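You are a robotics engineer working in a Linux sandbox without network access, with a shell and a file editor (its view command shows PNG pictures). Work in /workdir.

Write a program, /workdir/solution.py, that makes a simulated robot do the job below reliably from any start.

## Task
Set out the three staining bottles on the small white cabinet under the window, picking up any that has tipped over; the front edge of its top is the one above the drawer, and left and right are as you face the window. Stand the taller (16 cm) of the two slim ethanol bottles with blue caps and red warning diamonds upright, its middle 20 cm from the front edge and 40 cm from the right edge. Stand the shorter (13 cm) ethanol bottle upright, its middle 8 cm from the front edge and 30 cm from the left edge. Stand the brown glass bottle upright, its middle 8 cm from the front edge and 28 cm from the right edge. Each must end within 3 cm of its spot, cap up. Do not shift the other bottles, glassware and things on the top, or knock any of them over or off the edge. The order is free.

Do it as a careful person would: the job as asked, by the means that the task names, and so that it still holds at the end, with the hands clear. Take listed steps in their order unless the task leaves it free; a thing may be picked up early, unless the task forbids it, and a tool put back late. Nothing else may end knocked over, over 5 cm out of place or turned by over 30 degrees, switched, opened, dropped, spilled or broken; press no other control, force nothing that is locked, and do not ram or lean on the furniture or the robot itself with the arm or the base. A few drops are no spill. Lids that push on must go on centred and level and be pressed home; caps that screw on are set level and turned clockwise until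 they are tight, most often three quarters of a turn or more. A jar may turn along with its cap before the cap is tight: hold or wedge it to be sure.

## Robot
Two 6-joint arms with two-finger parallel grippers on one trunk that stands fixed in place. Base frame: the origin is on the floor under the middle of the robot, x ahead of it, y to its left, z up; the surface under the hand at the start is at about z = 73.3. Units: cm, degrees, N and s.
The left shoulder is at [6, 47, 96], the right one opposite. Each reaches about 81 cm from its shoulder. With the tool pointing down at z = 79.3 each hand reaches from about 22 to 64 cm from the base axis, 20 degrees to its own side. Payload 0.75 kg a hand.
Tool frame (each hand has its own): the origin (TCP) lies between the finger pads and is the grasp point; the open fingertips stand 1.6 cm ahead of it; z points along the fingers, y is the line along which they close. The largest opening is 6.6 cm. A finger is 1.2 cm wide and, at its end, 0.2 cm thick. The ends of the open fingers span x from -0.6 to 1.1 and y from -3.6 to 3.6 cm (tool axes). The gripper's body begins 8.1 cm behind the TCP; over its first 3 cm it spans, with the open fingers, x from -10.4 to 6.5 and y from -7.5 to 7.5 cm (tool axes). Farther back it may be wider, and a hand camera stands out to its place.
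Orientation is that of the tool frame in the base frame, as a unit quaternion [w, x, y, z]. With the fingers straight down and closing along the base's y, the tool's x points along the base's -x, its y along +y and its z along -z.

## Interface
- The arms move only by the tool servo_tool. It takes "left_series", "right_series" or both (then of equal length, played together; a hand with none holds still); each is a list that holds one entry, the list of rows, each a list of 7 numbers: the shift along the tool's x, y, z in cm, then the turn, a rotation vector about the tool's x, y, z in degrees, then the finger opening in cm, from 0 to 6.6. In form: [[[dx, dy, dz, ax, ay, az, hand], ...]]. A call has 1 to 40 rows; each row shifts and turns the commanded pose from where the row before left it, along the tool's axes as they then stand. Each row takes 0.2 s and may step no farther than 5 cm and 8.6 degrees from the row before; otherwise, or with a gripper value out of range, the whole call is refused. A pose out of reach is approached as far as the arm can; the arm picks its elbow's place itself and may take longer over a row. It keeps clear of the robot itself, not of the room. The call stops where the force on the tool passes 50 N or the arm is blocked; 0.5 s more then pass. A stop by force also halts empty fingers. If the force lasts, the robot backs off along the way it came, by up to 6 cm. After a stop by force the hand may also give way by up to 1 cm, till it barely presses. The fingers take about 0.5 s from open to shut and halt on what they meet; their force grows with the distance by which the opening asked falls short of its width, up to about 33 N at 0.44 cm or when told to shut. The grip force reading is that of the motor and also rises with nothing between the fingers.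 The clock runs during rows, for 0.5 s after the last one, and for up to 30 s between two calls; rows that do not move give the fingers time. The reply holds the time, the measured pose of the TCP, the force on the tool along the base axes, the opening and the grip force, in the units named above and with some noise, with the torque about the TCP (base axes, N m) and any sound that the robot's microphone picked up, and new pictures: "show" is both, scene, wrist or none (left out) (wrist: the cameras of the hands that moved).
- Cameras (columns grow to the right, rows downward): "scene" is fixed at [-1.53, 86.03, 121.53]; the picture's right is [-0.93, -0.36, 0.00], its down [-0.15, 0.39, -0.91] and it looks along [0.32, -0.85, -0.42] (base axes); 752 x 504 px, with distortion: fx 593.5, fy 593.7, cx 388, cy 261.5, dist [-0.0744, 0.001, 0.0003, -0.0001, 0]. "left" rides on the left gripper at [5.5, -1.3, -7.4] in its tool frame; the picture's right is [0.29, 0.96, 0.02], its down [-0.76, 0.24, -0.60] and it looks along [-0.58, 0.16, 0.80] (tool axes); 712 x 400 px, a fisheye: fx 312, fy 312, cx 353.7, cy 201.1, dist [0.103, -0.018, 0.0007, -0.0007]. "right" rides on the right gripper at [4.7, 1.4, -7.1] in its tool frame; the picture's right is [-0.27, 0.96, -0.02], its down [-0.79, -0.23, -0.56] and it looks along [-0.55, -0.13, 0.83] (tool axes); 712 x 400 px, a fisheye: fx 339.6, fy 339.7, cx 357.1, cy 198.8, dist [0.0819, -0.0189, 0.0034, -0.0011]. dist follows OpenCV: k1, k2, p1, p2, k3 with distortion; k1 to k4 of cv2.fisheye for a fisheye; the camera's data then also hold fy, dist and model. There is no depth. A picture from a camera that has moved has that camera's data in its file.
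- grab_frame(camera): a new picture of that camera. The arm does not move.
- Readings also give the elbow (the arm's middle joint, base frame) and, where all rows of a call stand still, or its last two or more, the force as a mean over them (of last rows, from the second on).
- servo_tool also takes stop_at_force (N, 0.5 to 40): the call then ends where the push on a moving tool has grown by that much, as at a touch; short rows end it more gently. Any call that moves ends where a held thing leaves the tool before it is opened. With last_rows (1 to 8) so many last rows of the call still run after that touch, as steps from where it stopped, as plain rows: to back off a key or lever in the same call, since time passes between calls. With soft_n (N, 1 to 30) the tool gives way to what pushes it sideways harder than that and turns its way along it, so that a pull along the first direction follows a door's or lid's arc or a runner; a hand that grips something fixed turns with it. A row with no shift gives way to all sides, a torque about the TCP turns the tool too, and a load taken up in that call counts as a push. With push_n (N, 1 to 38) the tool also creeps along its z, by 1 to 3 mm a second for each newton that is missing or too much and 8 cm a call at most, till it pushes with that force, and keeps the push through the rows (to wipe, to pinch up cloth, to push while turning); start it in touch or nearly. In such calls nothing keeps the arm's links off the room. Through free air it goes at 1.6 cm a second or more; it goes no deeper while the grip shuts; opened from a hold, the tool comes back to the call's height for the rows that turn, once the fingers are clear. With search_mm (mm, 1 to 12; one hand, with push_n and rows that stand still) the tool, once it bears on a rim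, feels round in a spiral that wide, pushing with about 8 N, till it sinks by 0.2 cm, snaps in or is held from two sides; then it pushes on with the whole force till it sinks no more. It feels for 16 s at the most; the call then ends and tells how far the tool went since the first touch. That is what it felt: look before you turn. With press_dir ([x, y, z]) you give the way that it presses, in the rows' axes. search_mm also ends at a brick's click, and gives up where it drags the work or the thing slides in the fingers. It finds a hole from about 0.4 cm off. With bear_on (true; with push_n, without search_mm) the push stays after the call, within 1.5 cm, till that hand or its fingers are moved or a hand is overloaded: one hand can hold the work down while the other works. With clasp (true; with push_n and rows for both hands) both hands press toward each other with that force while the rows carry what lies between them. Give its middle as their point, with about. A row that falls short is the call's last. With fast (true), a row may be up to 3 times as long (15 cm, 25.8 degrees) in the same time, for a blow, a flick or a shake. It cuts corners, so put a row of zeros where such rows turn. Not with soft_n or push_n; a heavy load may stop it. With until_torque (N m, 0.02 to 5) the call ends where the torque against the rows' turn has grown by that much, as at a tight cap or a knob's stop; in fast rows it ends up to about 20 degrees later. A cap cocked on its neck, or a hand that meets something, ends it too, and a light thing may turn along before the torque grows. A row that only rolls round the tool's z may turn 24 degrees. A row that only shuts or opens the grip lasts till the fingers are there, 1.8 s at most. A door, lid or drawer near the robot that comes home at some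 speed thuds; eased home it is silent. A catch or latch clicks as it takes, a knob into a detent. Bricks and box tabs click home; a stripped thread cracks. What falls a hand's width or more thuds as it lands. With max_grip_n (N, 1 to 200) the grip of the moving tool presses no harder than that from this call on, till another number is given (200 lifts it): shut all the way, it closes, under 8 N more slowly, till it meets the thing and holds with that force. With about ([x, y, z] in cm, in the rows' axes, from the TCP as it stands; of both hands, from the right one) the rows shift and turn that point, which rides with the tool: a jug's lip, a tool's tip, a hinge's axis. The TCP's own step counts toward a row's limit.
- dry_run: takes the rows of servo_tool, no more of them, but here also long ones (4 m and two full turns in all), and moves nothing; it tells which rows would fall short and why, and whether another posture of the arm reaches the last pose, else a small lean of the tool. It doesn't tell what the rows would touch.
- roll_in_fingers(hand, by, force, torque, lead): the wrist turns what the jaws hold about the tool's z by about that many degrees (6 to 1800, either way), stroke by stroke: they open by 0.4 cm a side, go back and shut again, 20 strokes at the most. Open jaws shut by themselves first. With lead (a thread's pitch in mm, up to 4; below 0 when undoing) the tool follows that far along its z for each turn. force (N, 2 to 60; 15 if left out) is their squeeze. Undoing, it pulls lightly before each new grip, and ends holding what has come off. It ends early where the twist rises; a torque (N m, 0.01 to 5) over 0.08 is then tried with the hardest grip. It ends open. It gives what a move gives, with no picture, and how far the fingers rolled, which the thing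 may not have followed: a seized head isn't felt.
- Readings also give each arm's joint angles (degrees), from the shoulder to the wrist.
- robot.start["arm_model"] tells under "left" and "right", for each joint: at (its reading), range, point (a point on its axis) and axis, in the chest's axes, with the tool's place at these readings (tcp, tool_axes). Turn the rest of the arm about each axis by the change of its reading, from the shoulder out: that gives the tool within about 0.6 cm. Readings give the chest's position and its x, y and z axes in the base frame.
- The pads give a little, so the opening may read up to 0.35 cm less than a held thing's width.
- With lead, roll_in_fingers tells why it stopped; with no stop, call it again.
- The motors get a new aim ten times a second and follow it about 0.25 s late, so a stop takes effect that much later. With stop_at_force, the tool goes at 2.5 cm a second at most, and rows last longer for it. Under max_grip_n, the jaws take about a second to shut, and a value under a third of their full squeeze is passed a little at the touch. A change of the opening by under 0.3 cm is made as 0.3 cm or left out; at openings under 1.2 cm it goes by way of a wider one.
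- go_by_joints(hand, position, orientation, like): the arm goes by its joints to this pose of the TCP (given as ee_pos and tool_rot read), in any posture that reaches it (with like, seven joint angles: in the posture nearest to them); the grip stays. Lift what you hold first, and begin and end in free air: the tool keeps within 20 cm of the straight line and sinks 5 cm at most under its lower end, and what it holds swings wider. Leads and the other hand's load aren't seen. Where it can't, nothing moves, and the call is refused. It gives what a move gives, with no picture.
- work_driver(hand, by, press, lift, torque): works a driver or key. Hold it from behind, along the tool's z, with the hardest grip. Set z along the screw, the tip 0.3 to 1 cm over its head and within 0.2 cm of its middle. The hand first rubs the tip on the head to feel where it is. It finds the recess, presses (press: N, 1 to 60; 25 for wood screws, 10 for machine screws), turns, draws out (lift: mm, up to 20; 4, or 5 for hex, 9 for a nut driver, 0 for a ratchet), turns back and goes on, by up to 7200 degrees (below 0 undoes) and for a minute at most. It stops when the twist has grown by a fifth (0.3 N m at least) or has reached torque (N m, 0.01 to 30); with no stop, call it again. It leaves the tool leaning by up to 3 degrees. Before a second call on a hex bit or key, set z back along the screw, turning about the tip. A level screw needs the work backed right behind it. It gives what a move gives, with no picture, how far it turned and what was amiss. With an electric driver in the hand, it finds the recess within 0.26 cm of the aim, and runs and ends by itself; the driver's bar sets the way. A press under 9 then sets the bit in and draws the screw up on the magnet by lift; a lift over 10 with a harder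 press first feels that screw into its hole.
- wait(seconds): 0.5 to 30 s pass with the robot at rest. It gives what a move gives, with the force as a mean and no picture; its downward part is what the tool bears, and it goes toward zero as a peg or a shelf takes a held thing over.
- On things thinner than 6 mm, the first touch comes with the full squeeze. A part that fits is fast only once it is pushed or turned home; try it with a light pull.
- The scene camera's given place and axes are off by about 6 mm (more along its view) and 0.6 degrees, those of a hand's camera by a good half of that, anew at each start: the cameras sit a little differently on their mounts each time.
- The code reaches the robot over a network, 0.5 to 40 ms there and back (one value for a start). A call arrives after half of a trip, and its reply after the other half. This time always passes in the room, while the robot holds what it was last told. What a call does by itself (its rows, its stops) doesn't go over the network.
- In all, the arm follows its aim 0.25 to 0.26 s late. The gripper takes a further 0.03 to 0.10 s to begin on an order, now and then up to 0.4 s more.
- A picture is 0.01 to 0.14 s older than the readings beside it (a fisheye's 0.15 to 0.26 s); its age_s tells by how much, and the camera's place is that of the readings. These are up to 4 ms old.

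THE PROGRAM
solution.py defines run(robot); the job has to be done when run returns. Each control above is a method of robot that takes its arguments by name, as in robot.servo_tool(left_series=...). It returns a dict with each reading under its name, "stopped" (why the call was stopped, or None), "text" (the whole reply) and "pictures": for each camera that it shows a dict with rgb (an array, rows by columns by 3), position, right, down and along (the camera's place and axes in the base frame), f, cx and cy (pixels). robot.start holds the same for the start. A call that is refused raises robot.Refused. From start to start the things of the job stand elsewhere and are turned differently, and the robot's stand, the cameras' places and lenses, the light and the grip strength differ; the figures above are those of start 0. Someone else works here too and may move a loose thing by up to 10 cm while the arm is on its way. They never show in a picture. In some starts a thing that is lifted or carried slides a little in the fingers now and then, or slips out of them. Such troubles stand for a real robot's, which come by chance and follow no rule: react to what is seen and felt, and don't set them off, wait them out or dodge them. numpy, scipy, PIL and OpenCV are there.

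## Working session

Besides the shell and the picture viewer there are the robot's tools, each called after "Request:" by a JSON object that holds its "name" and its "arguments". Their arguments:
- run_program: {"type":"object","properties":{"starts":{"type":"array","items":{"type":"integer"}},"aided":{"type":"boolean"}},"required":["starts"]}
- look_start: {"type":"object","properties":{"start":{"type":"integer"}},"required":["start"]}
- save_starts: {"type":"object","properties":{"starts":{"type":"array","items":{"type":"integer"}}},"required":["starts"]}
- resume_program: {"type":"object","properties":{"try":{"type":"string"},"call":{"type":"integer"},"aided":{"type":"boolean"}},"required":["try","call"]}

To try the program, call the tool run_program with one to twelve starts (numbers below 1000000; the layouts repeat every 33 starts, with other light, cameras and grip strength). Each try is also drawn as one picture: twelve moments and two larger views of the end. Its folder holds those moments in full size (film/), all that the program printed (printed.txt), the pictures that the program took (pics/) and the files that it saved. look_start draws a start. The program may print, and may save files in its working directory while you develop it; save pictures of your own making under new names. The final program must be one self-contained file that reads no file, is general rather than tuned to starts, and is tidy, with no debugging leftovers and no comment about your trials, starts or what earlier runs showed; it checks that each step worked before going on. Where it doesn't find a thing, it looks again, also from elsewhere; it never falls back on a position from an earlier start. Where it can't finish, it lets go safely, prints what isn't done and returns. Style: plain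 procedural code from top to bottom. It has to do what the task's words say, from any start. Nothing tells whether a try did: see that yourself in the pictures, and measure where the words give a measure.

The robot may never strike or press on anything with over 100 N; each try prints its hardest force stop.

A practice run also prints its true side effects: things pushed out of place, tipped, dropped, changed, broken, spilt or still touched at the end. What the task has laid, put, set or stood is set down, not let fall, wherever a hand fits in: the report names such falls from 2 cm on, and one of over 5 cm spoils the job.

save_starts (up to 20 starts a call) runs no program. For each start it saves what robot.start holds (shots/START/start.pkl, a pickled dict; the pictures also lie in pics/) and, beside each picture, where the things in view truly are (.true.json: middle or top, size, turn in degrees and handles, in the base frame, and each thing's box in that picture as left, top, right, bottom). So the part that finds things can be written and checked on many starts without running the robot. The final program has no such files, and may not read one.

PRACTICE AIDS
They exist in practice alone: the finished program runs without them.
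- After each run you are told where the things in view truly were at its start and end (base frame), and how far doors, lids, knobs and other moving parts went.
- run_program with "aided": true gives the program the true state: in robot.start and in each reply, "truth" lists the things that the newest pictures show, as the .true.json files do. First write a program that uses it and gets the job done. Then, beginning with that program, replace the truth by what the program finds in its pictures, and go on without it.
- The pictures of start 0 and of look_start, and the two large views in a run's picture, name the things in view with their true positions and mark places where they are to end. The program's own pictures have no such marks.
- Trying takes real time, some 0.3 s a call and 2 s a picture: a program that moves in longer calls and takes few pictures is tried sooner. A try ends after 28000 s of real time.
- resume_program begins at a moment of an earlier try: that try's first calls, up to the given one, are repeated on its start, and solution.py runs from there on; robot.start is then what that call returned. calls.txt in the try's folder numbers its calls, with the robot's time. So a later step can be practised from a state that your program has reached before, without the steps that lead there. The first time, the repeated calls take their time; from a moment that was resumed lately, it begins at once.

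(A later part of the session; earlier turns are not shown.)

```bash
cd /workdir; wc -l src/*.py; cat src/p1.py; cat src/p5.py
```

```text
  229 src/p1.py
  222 src/p2.py
  234 src/p3.py
  188 src/p4.py
  262 src/p5.py
 1135 total
"""Stands the two ethanol bottles and the brown bottle on their spots on the window cabinet.

The hands first survey the top. Its edges and the fingertips in the pictures give the cabinet's
place and correct the arms' readings, and outline models give the bottles and everything else on
it. Each bottle is then moved along a path that is checked for reach and clearance, set down by
touch and measured again. Units: cm and degrees, in the base frame unless stated.
"""
import itertools

import cv2
import numpy as np
from scipy.ndimage import map_coordinates
from scipy.spatial.transform import Rotation

UP = np.array([0.0, 0.0, 1.0])
HANDS = ("right", "left")
SIDE = {"left": 1, "right": -1}
OTHER = {"left": "right", "right": "left"}

# The cabinet's top, whose white outline shows a little beyond its edges, and each bottle's spot
# as distances from the front and the right edge.
DEPTH, BREADTH, RIM = 50.0, 80.0, 0.42
TOP_SIZE = np.array([DEPTH, BREADTH]) + 2 * RIM
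TOP_HEIGHT = 73.3
TALL, BROWN, SHORT = "tall ethanol bottle", "brown bottle", "short ethanol bottle"
SPOTS = {TALL: (20.0, 40.0), BROWN: (8.0, 28.0), SHORT: (8.0, BREADTH - 30.0)}
WEIGHT = {TALL: 1.5, BROWN: 4.5, SHORT: 1.3}
NEAR_ENOUGH = 2.0
MOST_ROUNDS = 14

# A thing is a row of numbers: the middle of its upper end, its axis, its height and its diameter.
END, AXIS, HEIGHT, WIDTH = slice(0, 3), slice(3, 6), 6, 7
# The kinds of things on the top. Profiles and colour marks give heights as shares of the height
# and radii as shares of the diameter; the margin covers what stands out beyond the profile.
ETHANOL = {"margin": 0.1, "marks": [("blue", .975, .27), ("blue", 1, .05), ("light", .72, .5),
                                    ("light", .79, .4), ("label", .47, .5), ("label", .63, .5)]}
MEDIA = {"margin": 0.3, "profile": [(0, .5), (.58, .5), (.86, .2), (.89, .23), (1, .23)],
         "marks": [("yellow", .05, .3), ("yellow", .15, .5), ("yellow", .42, .5), ("teal", .94, .23)]}
FLASK = {"margin": 0.3, "profile": [(0, .43), (.07, .5), (.72, .17), (.97, .17), (1, .19)], "marks": []}
KINDS = {
    TALL: {"size": (16.0, 4.4), "profile": [(0, .5), (.755, .5), (.855, .27), (1, .27)],
           "rings": [.894, .907, .952], **ETHANOL},
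    SHORT: {"size": (13.0, 4.4), "profile": [(0, .5), (.7, .5), (.822, .27), (1, .27)],
            "rings": [.867, .883, .94], **ETHANOL},
    BROWN: {"size": (15.0, 6.3), "profile": [(0, .5), (.63, .5), (.83, .245), (1, .245)], "margin": 0.2,
            "rings": [.835, .878, .892, .952],
            "marks": [("dark", .98, .245), ("light", .91, .245), ("dark", .77, .32), ("dark", .62, .5),
                      ("dark", .03, .5)]},
    "lid": {"size": (1.8, 8.5), "profile": [(0, .5), (1, .5)], "margin": 0.0,
            "marks": [("red", 1, .4), ("red", 1, -.4)]},
    "jar": {"size": (15.4, 9.0), "profile": [(0, .5), (.77, .5), (.84, .42), (1, .42)], "margin": 0.1,
            "marks": [("blue", 1, .33), ("blue", 1, -.33)]},
    "beaker": {"size": (12.7, 9.2), "profile": [(0, .47), (.94, .47), (1, .5)], "margin": 0.5, "marks": []},
    "large media bottle": {"size": (22.6, 10.3), **MEDIA},
    "small media bottle": {"size": (18.0, 8.2), **MEDIA},
    "large flask": {"size": (18.3, 10.5), **FLASK},
    "small flask": {"size": (14.5, 8.4), **FLASK}}
LOOK_ALIKES = (["lid"], ["jar"], ["large media bottle", "small media bottle"], [BROWN], [TALL, SHORT],
               ["large flask", "small flask", "beaker"])

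# The robot.
SHOULDER = {hand: np.array([6.0, 47.0 * SIDE[hand], 96.0]) for hand in HANDS}
UPPER_ARM, ELBOW_BEND, FOREARM, HAND_LENGTH = 30.585, 11.227, 30.0, 20.0
STAND_FRONT, STAND_HEIGHT = 18.0, 83.3
FRICTION = np.array([(-0.17, 0.0, -0.42, -0.25, -0.3, -0.2), (0.17, 0.6, 0.42, 0.25, 0.17, 0.2)])
OPEN = 6.6
PAD_CENTRE = np.array([0.15, 0.0, 0.2])
# Cross sections of a finger: tool z, least and greatest x, least and greatest y beyond its pad.
FINGER_SECTIONS = np.array([(1.6, -0.2, 0.8, 0.0, 0.2), (-3.0, -1.8, 1.7, 0.3, 2.2),
                            (-3.5, -1.9, 1.8, 0.3, 3.6), (-4.5, -2.0, 1.9, 0.3, 4.4),
                            (-6.5, -2.2, 2.2, -0.2, 4.4), (-9.0, -2.5, 2.5, -2.0, 4.4)])
# The edges that outline a fingertip in its hand's camera, y again counted from the pad.
FINGER_EDGES = np.array([[(1.5, 1.76, -2.0), (0.78, 0.2, 1.6)],
                         [(0.78, 0.0, 1.6), (-0.2, 0.0, 1.6)],
                         [(-0.2, 0.0, 1.6), (-1.48, 0.35, -2.0)]])
# Balls (x, y, z, radius in the tool frame) that fill a finger, and the rest of the hand.
FINGER_BALLS = np.array([(0.3, 0.3, 1.2, 0.45), (0.2, 0.55, 0.0, 0.7), (0.0, 0.9, -1.6, 1.1),
                         (0.0, 1.5, -3.4, 1.7), (0.0, 2.4, -5.2, 2.1), (0.0, 2.2, -7.6, 2.3)])
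HAND_BALLS = np.array([(0.0, -3.4, -9.8, 3.0), (0.0, 0.0, -9.8, 3.0), (0.0, 3.4, -9.8, 3.0),
                       (5.2, -1.2, -7.6, 1.6), (5.2, 1.2, -7.6, 1.6), (3.4, 0.0, -9.5, 1.8),
                       (-4.8, 0.0, -11.8, 2.6), (-8.2, -1.0, -11.4, 2.5), (-8.2, 1.0, -11.4, 2.5),
                       (0.0, 0.0, -14.5, 3.6), (0.0, 0.0, -19.5, 4.0)])

# What the pictures correct, and how far each value may be off: the cabinet's x, y, z and yaw;
# a camera's shift and turn on its mount; for a hand also its joints' offsets and their sag.
PARTS = {"top": np.arange(0, 4), "scene": np.arange(4, 10),
         "left": np.arange(10, 28), "right": np.arange(28, 46)}
HAND_SPREAD = [0.33] * 3 + [0.3] * 3 + [1.2, 1.0, 1.0, 3.0, 3.0, 3.0] + [0.01, 0.5, 0.5, 1.0, 1.0, 0.5]
SPREAD = np.array([3.0, 3.0, 1.0, 3.0] + [0.5, 0.5, 1.2] + [0.6] * 3 + HAND_SPREAD * 2)
JOINT_PLAY = np.array([0.1, 0.1, 0.1, 0.3, 0.3, 0.3])
WIDE_BLUR, BLURS = 9.0, (4.0, 2.0, 0.8)

# Where the hands look from: x, y toward the hand's own side, z, yaw toward the middle, pitch.
PARK = (29, 31, 106, 20, 0)
LOOKOUTS = [(27, 6, 107, 5, -5), (38, 14, 103, 40, 0), (47, 24, 103, 85, 0), PARK]
MORE_LOOKOUTS = [(44, 36, 104, 60, 0), (44, 8, 106, 75, 20), (30, 18, 110, -20, 0), PARK]

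# A move's legs, the choices that shape it with their ranges, and the room it may take.
TO_READY, TO_NEAR, TO_GRIP, LIFT, CARRY, LOWER = 0, 1, 2, 3, slice(4, 7), 7
LEG_STEPS = 9
CHOICES = {"pitch": (0, 105), "roll": (-15, 15), "flip": (0, 1), "lower": (0, 2.2),
           "heading": (-130, 130), "swing": (-170, 170), "hop": (0, 2.5),
           "first x": (-14, 14), "first y": (-14, 14), "first swing": (-60, 60),
           "first tilt": (0, 90), "first hop": (0, 2.5),
           "second x": (-14, 14), "second y": (-14, 14), "second swing": (-60, 60),
           "second tilt": (0, 70), "second hop": (0, 2.5),
           "goal x": (-1, 1), "goal y": (-1, 1),
           "slope": (0.1, 0.6), "pull": (0, 12)}
# Where a move may end. A bottle that can't go straight to its spot is first stood down nearer
# to it, or, if it lies hemmed in, laid down in open space.
AIMS = {"spot": {"leeway": 1.1, "cost": 0.0, "cost per cm": 0.3},
        "nearer": {"leeway": 25.0, "cost": 1.0, "cost per cm": 0.04},
        "open space": {"leeway": 15.0, "cost": 1.5, "cost per cm": 0.0}}
CARRY_HEIGHT, STAND_OFF, CLEAR_HEIGHT = 1.8, 8.5, 29.0
SLOW, FAST = 1.0, 3.0
JOINT_RANGE = np.array([(-120, -80, 44, -168, 12, -168), (120, 67, 168, 168, 120, 168)])
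FIELD_CORNER, FIELD_SHAPE = np.array([0.0, -70.0, 68.0]), (92, 141, 58)


# ---------------------------------------------------------------------------------- geometry

def unit(vectors):
    return vectors / np.maximum(np.linalg.norm(vectors, axis=-1, keepdims=True), 1e-9)


def turn(axis, degrees):
    """Rotation matrices about the axis "x", "y" or "z"."""
    angle = np.radians(np.asarray(degrees, float))
    k = "xyz".index(axis)
    i, j = (k + 1) % 3, (k + 2) % 3
    matrix = np.zeros(angle.shape + (3, 3))
    matrix[..., k, k] = 1
    matrix[..., i, i] = matrix[..., j, j] = np.cos(angle)
    matrix[..., j, i] = np.sin(angle)
    matrix[..., i, j] = -np.sin(angle)
    return matrix


def rotation(vector):
    return Rotation.from_rotvec(vector, degrees=True).as_matrix()


def rotation_vector(matrix):
    return Rotation.from_matrix(matrix).as_rotvec(degrees=True)


def forward(hand, joints):
    """The TCP, the tool's axes and the elbow at these joint angles."""
    q = np.moveaxis(np.asarray(joints, float), -1, 0)
    waist = turn("z", q[0])
    elbow = SHOULDER[hand] + UPPER_ARM * (waist @ turn("y", q[1] + ELBOW_BEND))[..., 2]
    forearm = waist @ turn("y", q[1] + q[2] - 90)
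    axes = forearm @ turn("x", q[3]) @ turn("y", q[4]) @ turn("x", q[5]) @ turn("y", 90)
    return elbow + FOREARM * forearm[..., 0] + HAND_LENGTH * axes[..., 2], axes, elbow


def inverse(hand, tcp, axes, slack=0.5):
    """Joint angles for tool poses, elbow up and wrist bent forward; stretched where out of reach."""
    wrist = tcp - HAND_LENGTH * axes[..., 2] - SHOULDER[hand]
    span = np.clip(np.linalg.norm(wrist, axis=-1), 5, UPPER_ARM + FOREARM - slack)
    waist = np.degrees(np.arctan2(wrist[..., 1], wrist[..., 0]))
    at_shoulder = np.arccos((UPPER_ARM ** 2 + span ** 2 - FOREARM ** 2) / (2 * UPPER_ARM * span))
    at_elbow = np.arccos((UPPER_ARM ** 2 + FOREARM ** 2 - span ** 2) / (2 * UPPER_ARM * FOREARM))
    shoulder = np.degrees(np.arccos(unit(wrist)[..., 2]) - at_shoulder) - ELBOW_BEND
    elbow = 180 - np.degrees(at_elbow) + ELBOW_BEND
    m = turn("y", 90 - shoulder - elbow) @ turn("z", -waist) @ axes @ turn("y", -90)
    twist = np.arctan2(m[..., 1, 0], -m[..., 2, 0])
    bend = np.arccos(np.clip(m[..., 0, 0], -1, 1))
    roll = np.arctan2(m[..., 0, 1], m[..., 0, 2])
    return np.stack([waist, shoulder, elbow, *np.degrees([twist, bend, roll])], -1)


def joint_errors(fit, hand, joints):
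    """How far the joints truly stand from their readings: an offset and a sag under gravity."""
    tcp, axes, elbow = forward(hand, joints)
    wrist = tcp - HAND_LENGTH * axes[..., 2]
    mass = tcp - 11 * axes[..., 2] - 2 * axes[..., 0]
    across = turn("z", joints[..., 0])[..., 1]
    forearm = unit(wrist - elbow)
    hinges = [(SHOULDER[hand], UP, 1), (SHOULDER[hand], across, 40), (elbow, across, 30),
              (wrist, forearm, 9), (wrist, unit(np.cross(forearm, axes[..., 2])), 9),
              (wrist, axes[..., 2], 2)]
    load = np.stack([np.sum(np.cross(mass - point, -UP) * axis, -1) / lever
                     for point, axis, lever in hinges], -1)
    return fit[PARTS[hand][6:12]] + fit[PARTS[hand][12:]] * load


def read_joints(world, hand):
    """An arm's six joint readings, with the signs of the right arm."""
    mirror = -SIDE[hand]
    return np.delete(world["reply"][hand + "_joint angles"], 2) * [mirror, 1, 1, mirror, 1, mirror]


def true_joints(world, hand):
    joints = read_joints(world, hand)
    return joints + joint_errors(world["fit"], hand, joints)


def tool_pose(world, hand):
    return forward(hand, true_joints(world, hand))[:2]


def arm_balls(hand, joints, opening):
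    """Centres and radii of balls that fill the fingers, the hand and the forearm."""
    tcp, axes, elbow = forward(hand, joints)
    finger = FINGER_BALLS + [0, opening / 2, 0, 0]
    balls = np.vstack([finger, finger * [1, -1, 1, 1], HAND_BALLS])
    centres = tcp[..., None, :] + balls[:, :3] @ np.swapaxes(axes, -1, -2)
    forearm = np.linspace(tcp - HAND_LENGTH * axes[..., 2], elbow, 7, axis=-2)[..., 1:, :]
    return np.concatenate([centres, forearm], -2), np.r_[balls[:, 3], [3.6] * 6]


def on_top(fit, from_front, from_right):
    """Points of the cabinet's top at these distances from its front and right edge."""
    x, y, z, yaw = fit[PARTS["top"]]
    flat = np.stack([from_front, from_right], -1) - TOP_SIZE / 2
    return flat @ turn("z", yaw)[:, :2].T + [x, y, z]


def edge_distances(fit, points):
    """The points' distances from the front and the right edge of the top."""
    x, y, z, yaw = fit[PARTS["top"]]
    return (points - [x, y, z]) @ turn("z", yaw)[:, :2] + TOP_SIZE / 2


def top_height(world):
    return world["fit"][PARTS["top"][2]]


# ------------------------------------------------------------------------------------ motion

def send(world, hand, commands):
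    """Commands an arm through these joint angles, a row each; True if nothing stopped it."""
    tcp, axes, _ = forward(hand, np.vstack([world["command"][hand], commands]))
    into_tool = np.swapaxes(axes[:-1], 1, 2)
    rows = np.column_stack([(into_tool @ np.diff(tcp, axis=0)[..., None])[..., 0],
                            rotation_vector(into_tool @ axes[1:]),
                            np.full(len(commands), world["opening"][hand])])
    for first in range(0, len(rows), 40):
        world["reply"] = world["robot"].servo_tool(**{hand + "_series": [rows[first:first + 40].tolist()]})
        if world["reply"]["stopped"]:
            world["command"][hand] = read_joints(world, hand)
            return False
    world["command"][hand] = commands[-1]
    return True


def set_opening(world, hand, opening):
    world["opening"][hand] = float(np.clip(opening, 0, OPEN))
    return send(world, hand, [world["command"][hand]] * 2)


def friction_band(hand, joints, load):
    """How far the command must lie below and above each joint to move it, with a load in N."""
    tcp, axes, _ = forward(hand, joints)
    reach = np.linalg.norm((tcp - 10 * axes[..., 2] - SHOULDER[hand])[:, :2], axis=1)
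    low, high = np.tile(FRICTION[:, None], (1, len(joints), 1))
    low[:, 1] = -0.06 * np.maximum(reach - 25, 0) - 0.004 * load * reach
    high[:, 1] -= 0.002 * load * reach
    return low, high


def follow(world, hand, path, pace, load=0.0):
    """Moves an arm through true joint angles at about pace cm a row, ahead of its friction."""
    path = np.vstack([read_joints(world, hand), path - joint_errors(world["fit"], hand, path)])
    path = np.vstack([*np.linspace(path[:-1], path[1:], 30, False, axis=1), path[-1:]])
    low, high = friction_band(hand, path, load)
    lead = world["command"][hand] - path[0]
    low, high = low + np.minimum(lead - low[0], 0), high + np.maximum(lead - high[0], 0)
    commands = path + lead
    for i in range(1, len(path)):
        lead = np.clip(lead + 8 * (path[i] - path[i - 1]), low[i], high[i])
        commands[i] = path[i] + lead
    tcp, axes, _ = forward(hand, commands)
    steps = [np.linalg.norm(np.diff(tcp, axis=0), axis=1), abs(np.diff(commands, axis=0)).max(1) / 3,
             np.linalg.norm(rotation_vector(np.swapaxes(axes[:-1], 1, 2) @ axes[1:]), axis=1) / 2]
    progress = np.r_[0, np.cumsum(np.max(steps, 0))]
    shares = np.linspace(0, 1, int(progress[-1] / pace) + 3)[1:]
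    eased = progress[-1] * (shares + np.sin(shares * np.pi / 2) ** 2) / 2
    return send(world, hand, np.stack([np.interp(eased, progress, joint) for joint in commands.T], 1))


def settle(world, hand, joints, load=0.0):
    """Corrects the arm until its TCP has come to where these joint angles put it, or comes no nearer."""
    misses = [np.inf, np.inf]
    for _ in range(4):
        misses.append(np.linalg.norm(tool_pose(world, hand)[0] - forward(hand, joints)[0]))
        if misses[-1] < 0.2 or abs(misses[-1] - misses[-3]) < 0.1:
            break
        if not follow(world, hand, joints, SLOW, load):
            return False
    return True


def shifted(hand, joints, shift):
    tcp, axes, _ = forward(hand, joints)
    return inverse(hand, tcp + shift, axes)


def withdraw(world, hand):
    """Opens the fingers gently, rises straight up until clear of everything, and parks the hand."""
    if world["opening"][hand] < OPEN:
        set_opening(world, hand, world["reply"][hand + "_width"] + 0.7)
        set_opening(world, hand, OPEN)
    tcp, axes = tool_pose(world, hand)
    rise = np.arange(1, max(top_height(world) + CLEAR_HEIGHT - tcp[2], 9))
    path = inverse(hand, tcp + rise[:, None] * UP, axes, slack=2)
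    path = np.clip(np.unwrap(path, period=360, axis=0), -174, 174)
    follow(world, hand, path[:6], SLOW)
    follow(world, hand, np.vstack([path[6:], lookout_joints(hand, PARK)]), FAST)


# ----------------------------------------------------------------------------------- the job

def look_from(world, lookouts):
    """Pictures from each hand at these lookouts, and from the scene camera with both hands parked."""
    views = []
    for hand in HANDS:
        for lookout in lookouts:
            follow(world, hand, lookout_joints(hand, lookout), FAST)
            views.append(take_view(world, hand))
    return views + [take_view(world, "scene")]


def survey(world):
    """Finds the cabinet and the things on it, looking from more places if something is missing."""
    views = []
    for lookouts in (LOOKOUTS, MORE_LOOKOUTS):
        new = look_from(world, lookouts)
        views += new
        if world["calibrated"]:
            register(world, new, (10, 6, 4))
        else:
            find_cabinet(world, views)
        if world["calibrated"]:
            for view in views:
                describe(world, view)
            find_things(world, views)
            if len(world["things"]) == len(KINDS):
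                break
    world["last views"] = {view["camera"]: view for view in views}


def things_stayed(world, hand):
    """Whether the two cameras that stood still since the survey show all things where they were."""
    before, now = [], []
    for camera in ("scene", OTHER[hand]):
        old, new = world["last views"][camera], take_view(world, camera)
        describe(world, new)
        before.append(dict(old, free=old["free"] * cv2.erode(new["free"], np.ones((15, 15)))))
        now.append(dict(before[-1], edges=new["edges"]))
    return all(edge_score(name, thing[None], now, BLURS[1]) > 0.4 * edge_score(name, thing[None], before, BLURS[1]) - 0.03
               for name, thing in world["things"].items())


def look_closely(world, hand, name, thing, shift, lean):
    """The bottle's pose as its hand's camera shows it, given how far it may be off; None if not seen."""
    view = dict(take_view(world, hand, [hand]), detail=3)
    describe(world, view)
    pixels, _, shown = outline(name, thing[None], view)
    view["fewest points"] = 0.85 * np.sum(sample(view["free"], pixels) * shown)
    tcp, axes = tool_pose(world, hand)
    axis = axis_of(thing)
    beyond = (thing[END] - tcp) @ axis
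    leans = np.array([np.cross(axes[:, 1], axis), axes[:, 1]]) * np.radians(lean)[:, None]
    changes = np.array([change(end=step) for step in (axes * shift).T]
                       + [change(beyond * step, step) for step in leans])
    fits = []
    for scale in np.linspace(0.1, 1.5, 10):
        tries = thing + world["random"].normal(0, scale, (500, len(changes))) @ changes
        scores = edge_score(name, tries, [view], WIDE_BLUR) + colour_score(name, tries, [view])
        fits.append(refine(name, tries[scores.argmax()], 0.35 * changes, [view], rounds=3)[0])
    amounts = np.linalg.norm((fits - thing) @ np.linalg.pinv(changes), axis=1)
    scores = edge_score(name, np.array(fits), [view], BLURS[1]) - 0.02 * amounts
    world["debug"] = (np.sort(scores)[::-3], amounts)
    return fits[scores.argmax()] if scores.max() > 0.25 else None


def take_hold(world, move):
    """Comes up to a bottle step by step, centring the fingers on it by eye, and grips it.

    Returns how far the bottle stood from the plan, or None if it has moved away or isn't held."""
    name, hand, thing, legs = move["name"], move["hand"], move["thing"], move["legs"]
    share = move["held at"] / thing[HEIGHT]
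    if not (follow(world, hand, legs[TO_READY], FAST) and things_stayed(world, hand)
            and follow(world, hand, legs[TO_NEAR, 1:], 2 * SLOW)):
        return None
    shift = np.zeros(3)
    for joints in legs[TO_GRIP, [2, 4, 6, 8, 8]]:
        seen = look_closely(world, hand, name, thing + change(end=shift), 0.45, (1.5, 2.0))
        if seen is None:
            return None
        off_plan = along_axis(seen, share) - along_axis(thing, share)
        shift += 0.7 * (off_plan - shift)
        if np.linalg.norm(off_plan) > 1.8 or not follow(world, hand, shifted(hand, joints, shift), SLOW):
            return None
    if not settle(world, hand, shifted(hand, legs[TO_GRIP, -1], shift)):
        return None
    width = grip_width(name, thing)
    set_opening(world, hand, width + 0.5)
    set_opening(world, hand, 0)
    return shift if -0.9 < world["reply"][hand + "_width"] - width < 0.3 else None


def is_holding(world, hand):
    return world["opening"][hand] == 0 and world["reply"][hand + "_width"] > 1.5


def carry(world, move, shift):
    """Lifts the bottle a little and brings it over its goal; if the arm is stopped, back over its start."""
    hand, legs, load = move["hand"], move["legs"], WEIGHT[move["name"]]
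    lift = shifted(hand, legs[LIFT, 1:], shift)
    path = legs[CARRY, 1:].reshape(-1, 6)
    path = shifted(hand, path, np.linspace(shift, 0, len(path)))
    if not (follow(world, hand, lift, SLOW / 2, load) and settle(world, hand, lift[-1], load)):
        return False
    if is_holding(world, hand) and not follow(world, hand, path, 1.5 * SLOW, load):
        if is_holding(world, hand):
            reached = np.linalg.norm(path - true_joints(world, hand), axis=1).argmin()
            follow(world, hand, np.vstack([path[reached::-1], lift[-1]]), SLOW, load)
        return False
    return is_holding(world, hand)


def straighten(world, move):
    """Sees how the bottle sits in the fingers now, and brings it upright just over its goal."""
    name, hand, thing = move["name"], move["hand"], move["thing"]
    tcp, axes = tool_pose(world, hand)
    axis = axes @ forward(hand, move["legs"][LOWER, 0])[1].T @ UP
    end = tcp + axes @ PAD_CENTRE + axis * (thing[HEIGHT] - move["held at"])
    held = look_closely(world, hand, name, change(end, axis, *thing[[HEIGHT, WIDTH]]), (1, 0.15, 1), (8.0, 1.5))
    if held is None:
        return
    for part in (1, 0.5, 0):
        upright = rotation(part * np.degrees(np.cross(axis_of(held), UP)))
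        goal = move["feet"][-1, -1] + 1.2 * UP + upright @ (tcp - along_axis(held, 0))
        joints = inverse(hand, goal, upright @ axes)
        if joint_margin(joints).min() > -2 and abs(joints - true_joints(world, hand)).max() < 60:
            settle(world, hand, joints, WEIGHT[name])
            return


def set_down(world, hand, load):
    """Lowers the hand in small steps until what it holds bears on something, and eases the push."""
    heights, commands = [world["reply"][hand + "_ee_pos"][2]], [world["command"][hand]]
    while is_holding(world, hand) and len(heights) < 18:
        follow(world, hand, shifted(hand, true_joints(world, hand), -0.4 * UP), SLOW / 2, load)
        heights.append(world["reply"][hand + "_ee_pos"][2])
        commands.append(world["command"][hand])
        still = 2 if heights[0] - heights[-1] > 0.4 else 3
        if len(heights) > still and heights[-1 - still] - heights[-1] < 0.15:
            send(world, hand, [commands[-1 - still]])
            break


def move_bottle(world, move):
    shift = take_hold(world, move)
    if shift is not None:
        if carry(world, move, shift) and move["aim"] != "open space":
            straighten(world, move)
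        set_down(world, move["hand"], WEIGHT[move["name"]])
    withdraw(world, move["hand"])


def is_in_place(world, name):
    thing = world["things"].get(name)
    return (thing is not None and not is_lying(thing)
            and np.linalg.norm(along_axis(thing, 0) - spot_of(world, name)) < NEAR_ENOUGH)


def run(robot):
    world = {"robot": robot, "reply": robot.start, "fit": np.zeros(len(SPREAD)), "calibrated": False,
             "things": {}, "opening": dict.fromkeys(HANDS, OPEN), "random": np.random.default_rng(0)}
    world["command"] = {hand: read_joints(world, hand) for hand in HANDS}
    follow(world, "left", lookout_joints("left", PARK), FAST)
    survey(world)
    idle_rounds = 0
    for _ in range(MOST_ROUNDS):
        to_do = [name for name in SPOTS if not is_in_place(world, name)]
        if not to_do or idle_rounds == 2:
            break
        move = choose_move(world, [name for name in to_do if name in world["things"]])
        idle_rounds = 0 if move else idle_rounds + 1
        if move:
            move_bottle(world, move)
        survey(world)
    for name in SPOTS:
        if name not in world["things"]:
            print(f"Not done: the {name} was not found.")
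        elif not is_in_place(world, name):
            print(f"Not done: the {name} does not stand on its spot.")
```

```bash
cd /workdir; cat src/p4.py
```

```text
# ---------------------------------------------------------------------------------- planning

def tool_axes(yaw, pitch):
    """The tool's axes with the fingers pitched from straight down toward the heading yaw."""
    return turn("z", yaw) @ turn("y", 180 - np.asarray(pitch))


def lookout_joints(hand, lookout):
    x, y, z, yaw, pitch = lookout
    return inverse(hand, np.array([x, y * SIDE[hand], z]), tool_axes(-yaw * SIDE[hand], pitch))


def spot_of(world, name):
    return on_top(world["fit"], *np.add(SPOTS[name], RIM))


def clearance_field(world, name, hand):
    """On a grid of 1 cm, the distance to the other things, the other arm, the stand and the room."""
    grid = np.moveaxis(np.indices(FIELD_SHAPE), 0, -1) + FIELD_CORNER
    from_front, from_right = np.moveaxis(edge_distances(world["fit"], grid), -1, 0)
    stand = np.hypot(np.maximum(grid[..., 0] - STAND_FRONT, 0), np.maximum(grid[..., 2] - STAND_HEIGHT, 0))
    field = np.min([stand, TOP_SIZE[0] + 2 - from_front, from_right + 26, TOP_SIZE[1] + 24 - from_right], 0)
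    for other, thing in world["things"].items():
        if other != name:
            near = np.linalg.norm(grid[:, :, 0, :2] - along_axis(thing, 0.5)[:2], axis=-1) < 18
            field[near] = np.minimum(field[near], distance_to(other, thing, grid[near]) - KINDS[other]["margin"])
    for centre, radius in zip(*arm_balls(OTHER[hand], true_joints(world, OTHER[hand]), OPEN)):
        near = np.linalg.norm(grid[:, :, 0, :2] - centre[:2], axis=-1) < 15
        field[near] = np.minimum(field[near], np.linalg.norm(grid[near] - centre, axis=-1) - radius - 2)
    return field


def clearance_at(field, points):
    return map_coordinates(field, np.moveaxis(points - FIELD_CORNER, -1, 0), order=1, mode="nearest")


def grip_width(name, thing):
    return thing[WIDTH] * (2 * radius_at(name, 1) if name == BROWN else 1)


def grip_height(name, thing, pitch, lower):
    """How far from its foot a bottle is held: the wide one by its neck, the others by the body."""
    sine, cosine = np.sin(np.radians(pitch)), np.cos(np.radians(pitch))
    fingers_below = np.maximum(1.6 * cosine + 0.8 * sine, 1.2 * sine)
    if name == BROWN:
        return KINDS[name]["profile"][2][0] * thing[HEIGHT] + fingers_below + 0.25
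    return KINDS[name]["profile"][1][0] * thing[HEIGHT] - 1.0 - lower


def lay_out(world, move, choice):
    """The paths that arrays of choices stand for: the joints and the bottle's pose along each leg."""
    name, hand, thing = move["name"], move["hand"], move["thing"]
    zero, lying, laid_down = np.zeros_like(choice["pitch"]), is_lying(thing), move["aim"] == "open space"
    pitch = choice["pitch"] if lying else 0.8 * choice["pitch"]
    held_at = grip_height(name, thing, pitch, choice["lower"] * (3.4 if laid_down else 1))
    grip = tool_axes(lying * choice["roll"], pitch) @ turn("z", 180 * (lying * choice["flip"] > 0.5))
    heading = np.degrees(np.arctan2(*axis_of(thing)[1::-1])) + zero if lying else choice["heading"]
    start = along_axis(thing, held_at / thing[HEIGHT])[:, :2]
    resting = 0 if lying else along_axis(thing, 0)[2] - top_height(world)
    offset = np.stack([choice["goal x"], choice["goal y"]], -1) * AIMS[move["aim"]]["leeway"]
    goal = offset + (start if laid_down else spot_of(world, name)[:2])

    # Each key holds the held point's x and y, the bottle's height over the top, its heading and tilt.
    first = np.column_stack([start, resting + zero, heading, 90 * lying + zero])
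    last = np.column_stack([goal, zero, heading + choice["swing"], 90 * laid_down + zero])
    raised = np.eye(5)[2]
    carried = [first, first + raised * (CARRY_HEIGHT + choice["hop"][:, None])]
    for via, share in (("first", 1 / 3), ("second", 2 / 3)):
        key = first + share * (last - first)
        key[:, [0, 1, 3]] += np.stack([choice[via + " x"], choice[via + " y"], choice[via + " swing"]], -1)
        key[:, 2] = CARRY_HEIGHT + choice[via + " hop"]
        key[:, 4] = 90 if laid_down else lying * choice[via + " tilt"]
        carried.append(key)
    carried += [last + raised * CARRY_HEIGHT, last]
    fingers = (turn("z", first[:, 3]) @ turn("y", first[:, 4]) @ grip)[..., 2]
    near, ready = first.copy(), first.copy()
    near[:, :3] += STAND_OFF * unit(UP * choice["slope"][:, None] - fingers)
    ready[:, :2] = near[:, :2] + unit(SHOULDER[hand][:2] - start) * choice["pull"][:, None]
    ready[:, 2] = near[:, 2] + 9
    keys = np.stack([ready, near, *carried, last + raised * 12], 1)

    x, y, lift, heading, tilt = np.moveaxis(np.linspace(keys[:, :-1], keys[:, 1:], LEG_STEPS, axis=2), -1, 0)
    frames = turn("z", heading) @ turn("y", tilt)
    to_grip = held_at[:, None, None, None] * frames[..., 2]
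    z = top_height(world) + lift + to_grip[..., 2] + thing[WIDTH] / 2 * np.sin(np.radians(tilt))
    held, axes = np.stack([x, y, z], -1), frames @ grip[:, None, None]
    joints = inverse(hand, held - axes @ PAD_CENTRE, axes)
    to_ready = np.linspace(lookout_joints(hand, PARK), joints[:, :1, 0], LEG_STEPS, axis=2)
    return {"legs": np.concatenate([to_ready, joints], 1), "held at": held_at,
            "feet": (held - to_grip)[:, 2:7], "frames": frames[:, 2:7],
            "offset": np.linalg.norm(offset, axis=1)}


def joint_margin(joints):
    return np.minimum(joints - JOINT_RANGE[0], JOINT_RANGE[1] - joints)


def crowding(room):
    """A cost that fades with growing room and rises steadily where there is none."""
    return np.exp(-np.maximum(room, 0)) - 2 * np.minimum(room, 0)


def rate(world, move, choice, paths):
    """Each path's cost, and its least clearance; that is far below 0 where the arm can't follow."""
    name, thing, joints = move["name"], move["thing"], paths["legs"]
    fingers = 2 * len(FINGER_BALLS)
    centres, radii = arm_balls(move["hand"], joints, OPEN)
    over_top = centres[..., 2] - radii - top_height(world)
    over_top[..., :fingers] = 1.5 + 4 * over_top[..., :fingers]
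    gaps = np.minimum(clearance_at(move["field"], centres) - radii, over_top + 0.5).min((2, 3))
    beside = distance_to(name, thing, centres[:, :TO_GRIP, ::2]) - radii
    gaps[:, :TO_GRIP] = np.minimum(gaps[:, :TO_GRIP], beside.min((2, 3)))
    in_palm = distance_to(name, thing, centres[:, LIFT, 0, fingers:]) - radii[fingers:]
    gaps[:, LIFT] = np.minimum(gaps[:, LIFT], in_palm.min(1) + 1)
    gaps[:, TO_READY] -= 1.5

    shares = np.linspace(0, 1, 5)[:, None]
    skin = around(shares * thing[HEIGHT], radius_at(name, shares) * thing[WIDTH], np.arange(8) * np.pi / 4)
    points = paths["feet"][..., None, :] + skin.reshape(-1, 3) @ np.swapaxes(paths["frames"], -1, -2)
    bottle_gaps = clearance_at(move["field"], points).min(3)
    over = edge_distances(world["fit"], points[:, 1:].mean(3))
    bottle_gaps[:, 1:] = np.minimum(bottle_gaps[:, 1:], np.minimum(over, TOP_SIZE - over).min(3) - 1)
    tight_at_first = np.maximum(1.2 - bottle_gaps[:, 0, 0], 0)
    clearance = np.minimum(gaps.min(1), bottle_gaps.min((1, 2)) + tight_at_first)

    steps = abs(np.diff(joints, axis=2))
    margins = np.minimum(joint_margin(joints).min(2), 50 - steps.max(2))
    strain = crowding(margins / [5, 3, 10, 8, 10, 8])
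    cost = (crowding(gaps / 0.8).sum(1) + crowding(bottle_gaps).mean(2).sum(1)
            + 0.5 * (strain.max(1) + strain.mean(1)).sum(1) + 0.0003 * steps.sum((1, 2, 3))
            + 0.006 * np.linalg.norm(np.diff(paths["feet"], axis=2), axis=-1).sum((1, 2))
            + 0.15 * (choice["hop"] + choice["first hop"] + choice["second hop"]) + 0.005 * abs(choice["roll"])
            + AIMS[move["aim"]]["cost"] + AIMS[move["aim"]]["cost per cm"] * paths["offset"])
    if name == BROWN:
        cost += 0.4 * (np.maximum(90 - choice["pitch"], 0) / 40) ** 2
    if move["aim"] == "open space":
        cap = paths["feet"][:, -1, -1] + thing[HEIGHT] * paths["frames"][:, -1, -1, :, 2]
        cost += crowding((clearance_at(move["field"], cap + 8 * UP) - 5) / 1.5)
    clearance[margins.min((1, 2)) < 0] = -10
    return cost + 3 * (clearance < 0), clearance


def plan_move(world, name, hand, aim):
    """The best way found to move a bottle with this hand, by breeding the cheapest of many choices."""
    move = {"name": name, "hand": hand, "aim": aim, "thing": world["things"][name],
            "field": clearance_field(world, name, hand)}
    random = world["random"]
    low, high = np.transpose(list(CHOICES.values()))
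    detours = np.array([key.endswith((" x", " y", "hop", "roll")) for key in CHOICES])
    tries = random.uniform(low, high, (800, len(low)))
    tries[:, detours] *= random.uniform(0, 1, (len(tries), 1))
    for generation in range(24):
        choice = dict(zip(CHOICES, tries.T))
        paths = lay_out(world, move, choice)
        cost, clearance = rate(world, move, choice, paths)
        if generation == 6 and cost.min() > 14:
            break
        order = np.argsort(cost)
        postures = (2 * (choice["flip"] > 0.5) + (paths["legs"][:, LOWER, -1, 3] > 0))[order]
        parents = tries[order[:24] if generation > 13 else np.hstack([order[postures == k][:8] for k in range(4)])]
        mothers, fathers = parents[random.integers(len(parents), size=(2, 200))]
        children = np.where(random.random(mothers.shape) < 0.15, fathers, mothers)
        nudges = random.normal(0, 0.2 * 0.93 ** generation, mothers.shape) * (high - low)
        children += nudges * (random.random(mothers.shape) < 0.25)
        tries = np.vstack([parents, np.clip(children, low, high)])
    best = cost.argmin()
    return {**move, **{key: values[best] for key, values in paths.items()}, "choice": {k: v[best] for k, v in choice.items()},
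            "cost": cost[best], "clearance": clearance[best]}


def choose_move(world, names):
    """The first good move for one of these bottles, else the best one that keeps clear, else None."""
    moves = []
    for aim in AIMS:
        for name in names:
            thing = world["things"][name]
            away = np.linalg.norm((thing[END] - spot_of(world, name))[:2])
            if aim == "open space" and (name == BROWN or not is_lying(thing)):
                continue
            for hand in sorted(HANDS, key=lambda hand: -SIDE[hand] * thing[END][1]):
                move = plan_move(world, name, hand, aim)
                if move["clearance"] > 0.2 and (aim == "spot" or is_lying(thing) or move["offset"] < away - 6):
                    if move["cost"] < 3 + AIMS[aim]["cost"]:
                        return move
                    moves.append(move)
    return min(moves, key=lambda move: move["cost"], default=None)
```

```bash
cd /workdir; cat runs/014_start88/printed.txt | head -60; wc runs/014_start88/trace.txt; cat dev/wrap.py
```

```text
Not done: the brown bottle does not stand on its spot.
Not done: the short ethanol bottle does not stand on its spot.
moves ['tr', 'br', 'br', 'br', 'br', 'br', 'br', 'br', 'br', 'br', 'br', 'br', 'br', 'br'] 2121s
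  482  7730 44068 runs/014_start88/trace.txt


# ---- development logging
import pickle, time, traceback
np.set_printoptions(precision=2, suppress=True, linewidth=200)
_log = {"views": [], "calls": [], "moves": [], "surveys": [], "close": []}
_txt = []
_stack = []
def _say(world, *a): _txt.append("%6.1f " % world["reply"]["clock"] + " ".join(map(str, a)))
def _wrap(name, after):
    f = globals()[name]
    def g(world, *a, **k):
        _stack.append(name); _log["world"] = world
        try: r = f(world, *a, **k)
        finally: _stack.pop()
        after(world, r, *a, **k); return r
    globals()[name] = g
def _a_view(w, r, cam, *a): _log["views"].append({"tag": _stack[-1], "cam": cam, "reply": {**w["reply"], "pictures": {cam: {k: v for k, v in r["picture"].items() if k != "rgb"}}}, "png": cv2.imencode(".png", r["picture"]["rgb"])[1], "fit": w["fit"].copy(), "survey": len(_log["surveys"])})
def _a_follow(w, r, hand, path, pace, load=0):
    q = np.reshape(path, (-1, 6))[-1]; p = tool_pose(w, hand)[0]; tag = "/".join(_stack[-2:])
    _log["calls"].append({"tag": tag, "hand": hand, "aim": q, "true": true_joints(w, hand), "read": read_joints(w, hand), "cmd": w["command"][hand], "load": load, "reply": w["reply"]})
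    if "look_from" not in tag or not r: _say(w, tag, hand[0], "z %.2f" % (p[2] - top_height(w)), "err", p - forward(hand, q)[0], "lead", (w["command"][hand] - read_joints(w, hand)).round(1), "w", w["reply"][hand + "_width"], w["reply"]["stopped"] or "")
def _a_open(w, r, hand, o): _say(w, "opening %.1f" % o, "w", w["reply"][hand + "_width"], "F", w["reply"][hand + "_finger_force"], "z %.2f" % (tool_pose(w, hand)[0][2] - top_height(w)), w["reply"]["stopped"] or "")
def _a_survey(w, r):
    _log["surveys"].append({"things": dict(w["things"]), "fit": w["fit"].copy()})
    _say(w, "SURVEY top", w["fit"][:4], "missing", set(KINDS) - set(w["things"]))
    for n in SPOTS:
        if n in w["things"]: t = w["things"][n]; _say(w, "   ", n, "uv", edge_distances(w["fit"], along_axis(t, .5)), "foot %.1f" % (along_axis(t, 0)[2] - top_height(w)), t[3:])
def _a_plan(w, r, *a): _say(w, "plan", *a, "cost %.1f clear %.1f" % (r["cost"], r["clearance"]), "pitch %d" % np.degrees(np.arccos(-forward(r["hand"], r["legs"][LOWER, -1])[1][2, 2])), "held %.1f" % r["held at"], "off %.1f" % r["offset"])
def _a_move(w, r, m): _log["moves"].append({k: v for k, v in m.items() if k != "field"})
def _a_close(w, r, hand, name, t, *a):
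    _log["close"].append({"view": len(_log["views"]) - 1, "name": name, "before": t, "after": r, "tag": _stack[-1], "args": a})
    _say(w, "CLOSE", _stack[-1], name, "none" if r is None else ("end", (r[:3] - t[:3]).round(2).tolist(), "axis", np.degrees(axis_of(r) - axis_of(t)).round(1).tolist()), w["debug"][0])
for _n, _f in (("take_view", _a_view), ("follow", _a_follow), ("set_opening", _a_open), ("survey", _a_survey), ("plan_move", _a_plan), ("move_bottle", _a_move), ("look_closely", _a_close)): _wrap(_n, _f)
for _n in ("things_stayed", "take_hold", "carry"): _wrap(_n, lambda w, r, *a, _n=_n: _say(w, "->", _n, r))
for _n in ("look_from", "settle", "withdraw", "set_down", "straighten"): _wrap(_n, lambda *a: None)
_run = run
def run(robot):
    t = time.time()
    try: _run(robot)
    except Exception: print(traceback.format_exc()[-600:])
    w = _log.pop("world"); _log["white"] = w.get("white")
    print("moves", [m["name"][0] + m["hand"][0] + ("" if m["aim"] == "spot" else m["aim"]) for m in _log["moves"]], "%.0fs" % (time.time() - t))
    open("trace.txt", "w").write("\n".join(_txt) + "\n"); pickle.dump(_log, open("log.pkl", "wb"))
```

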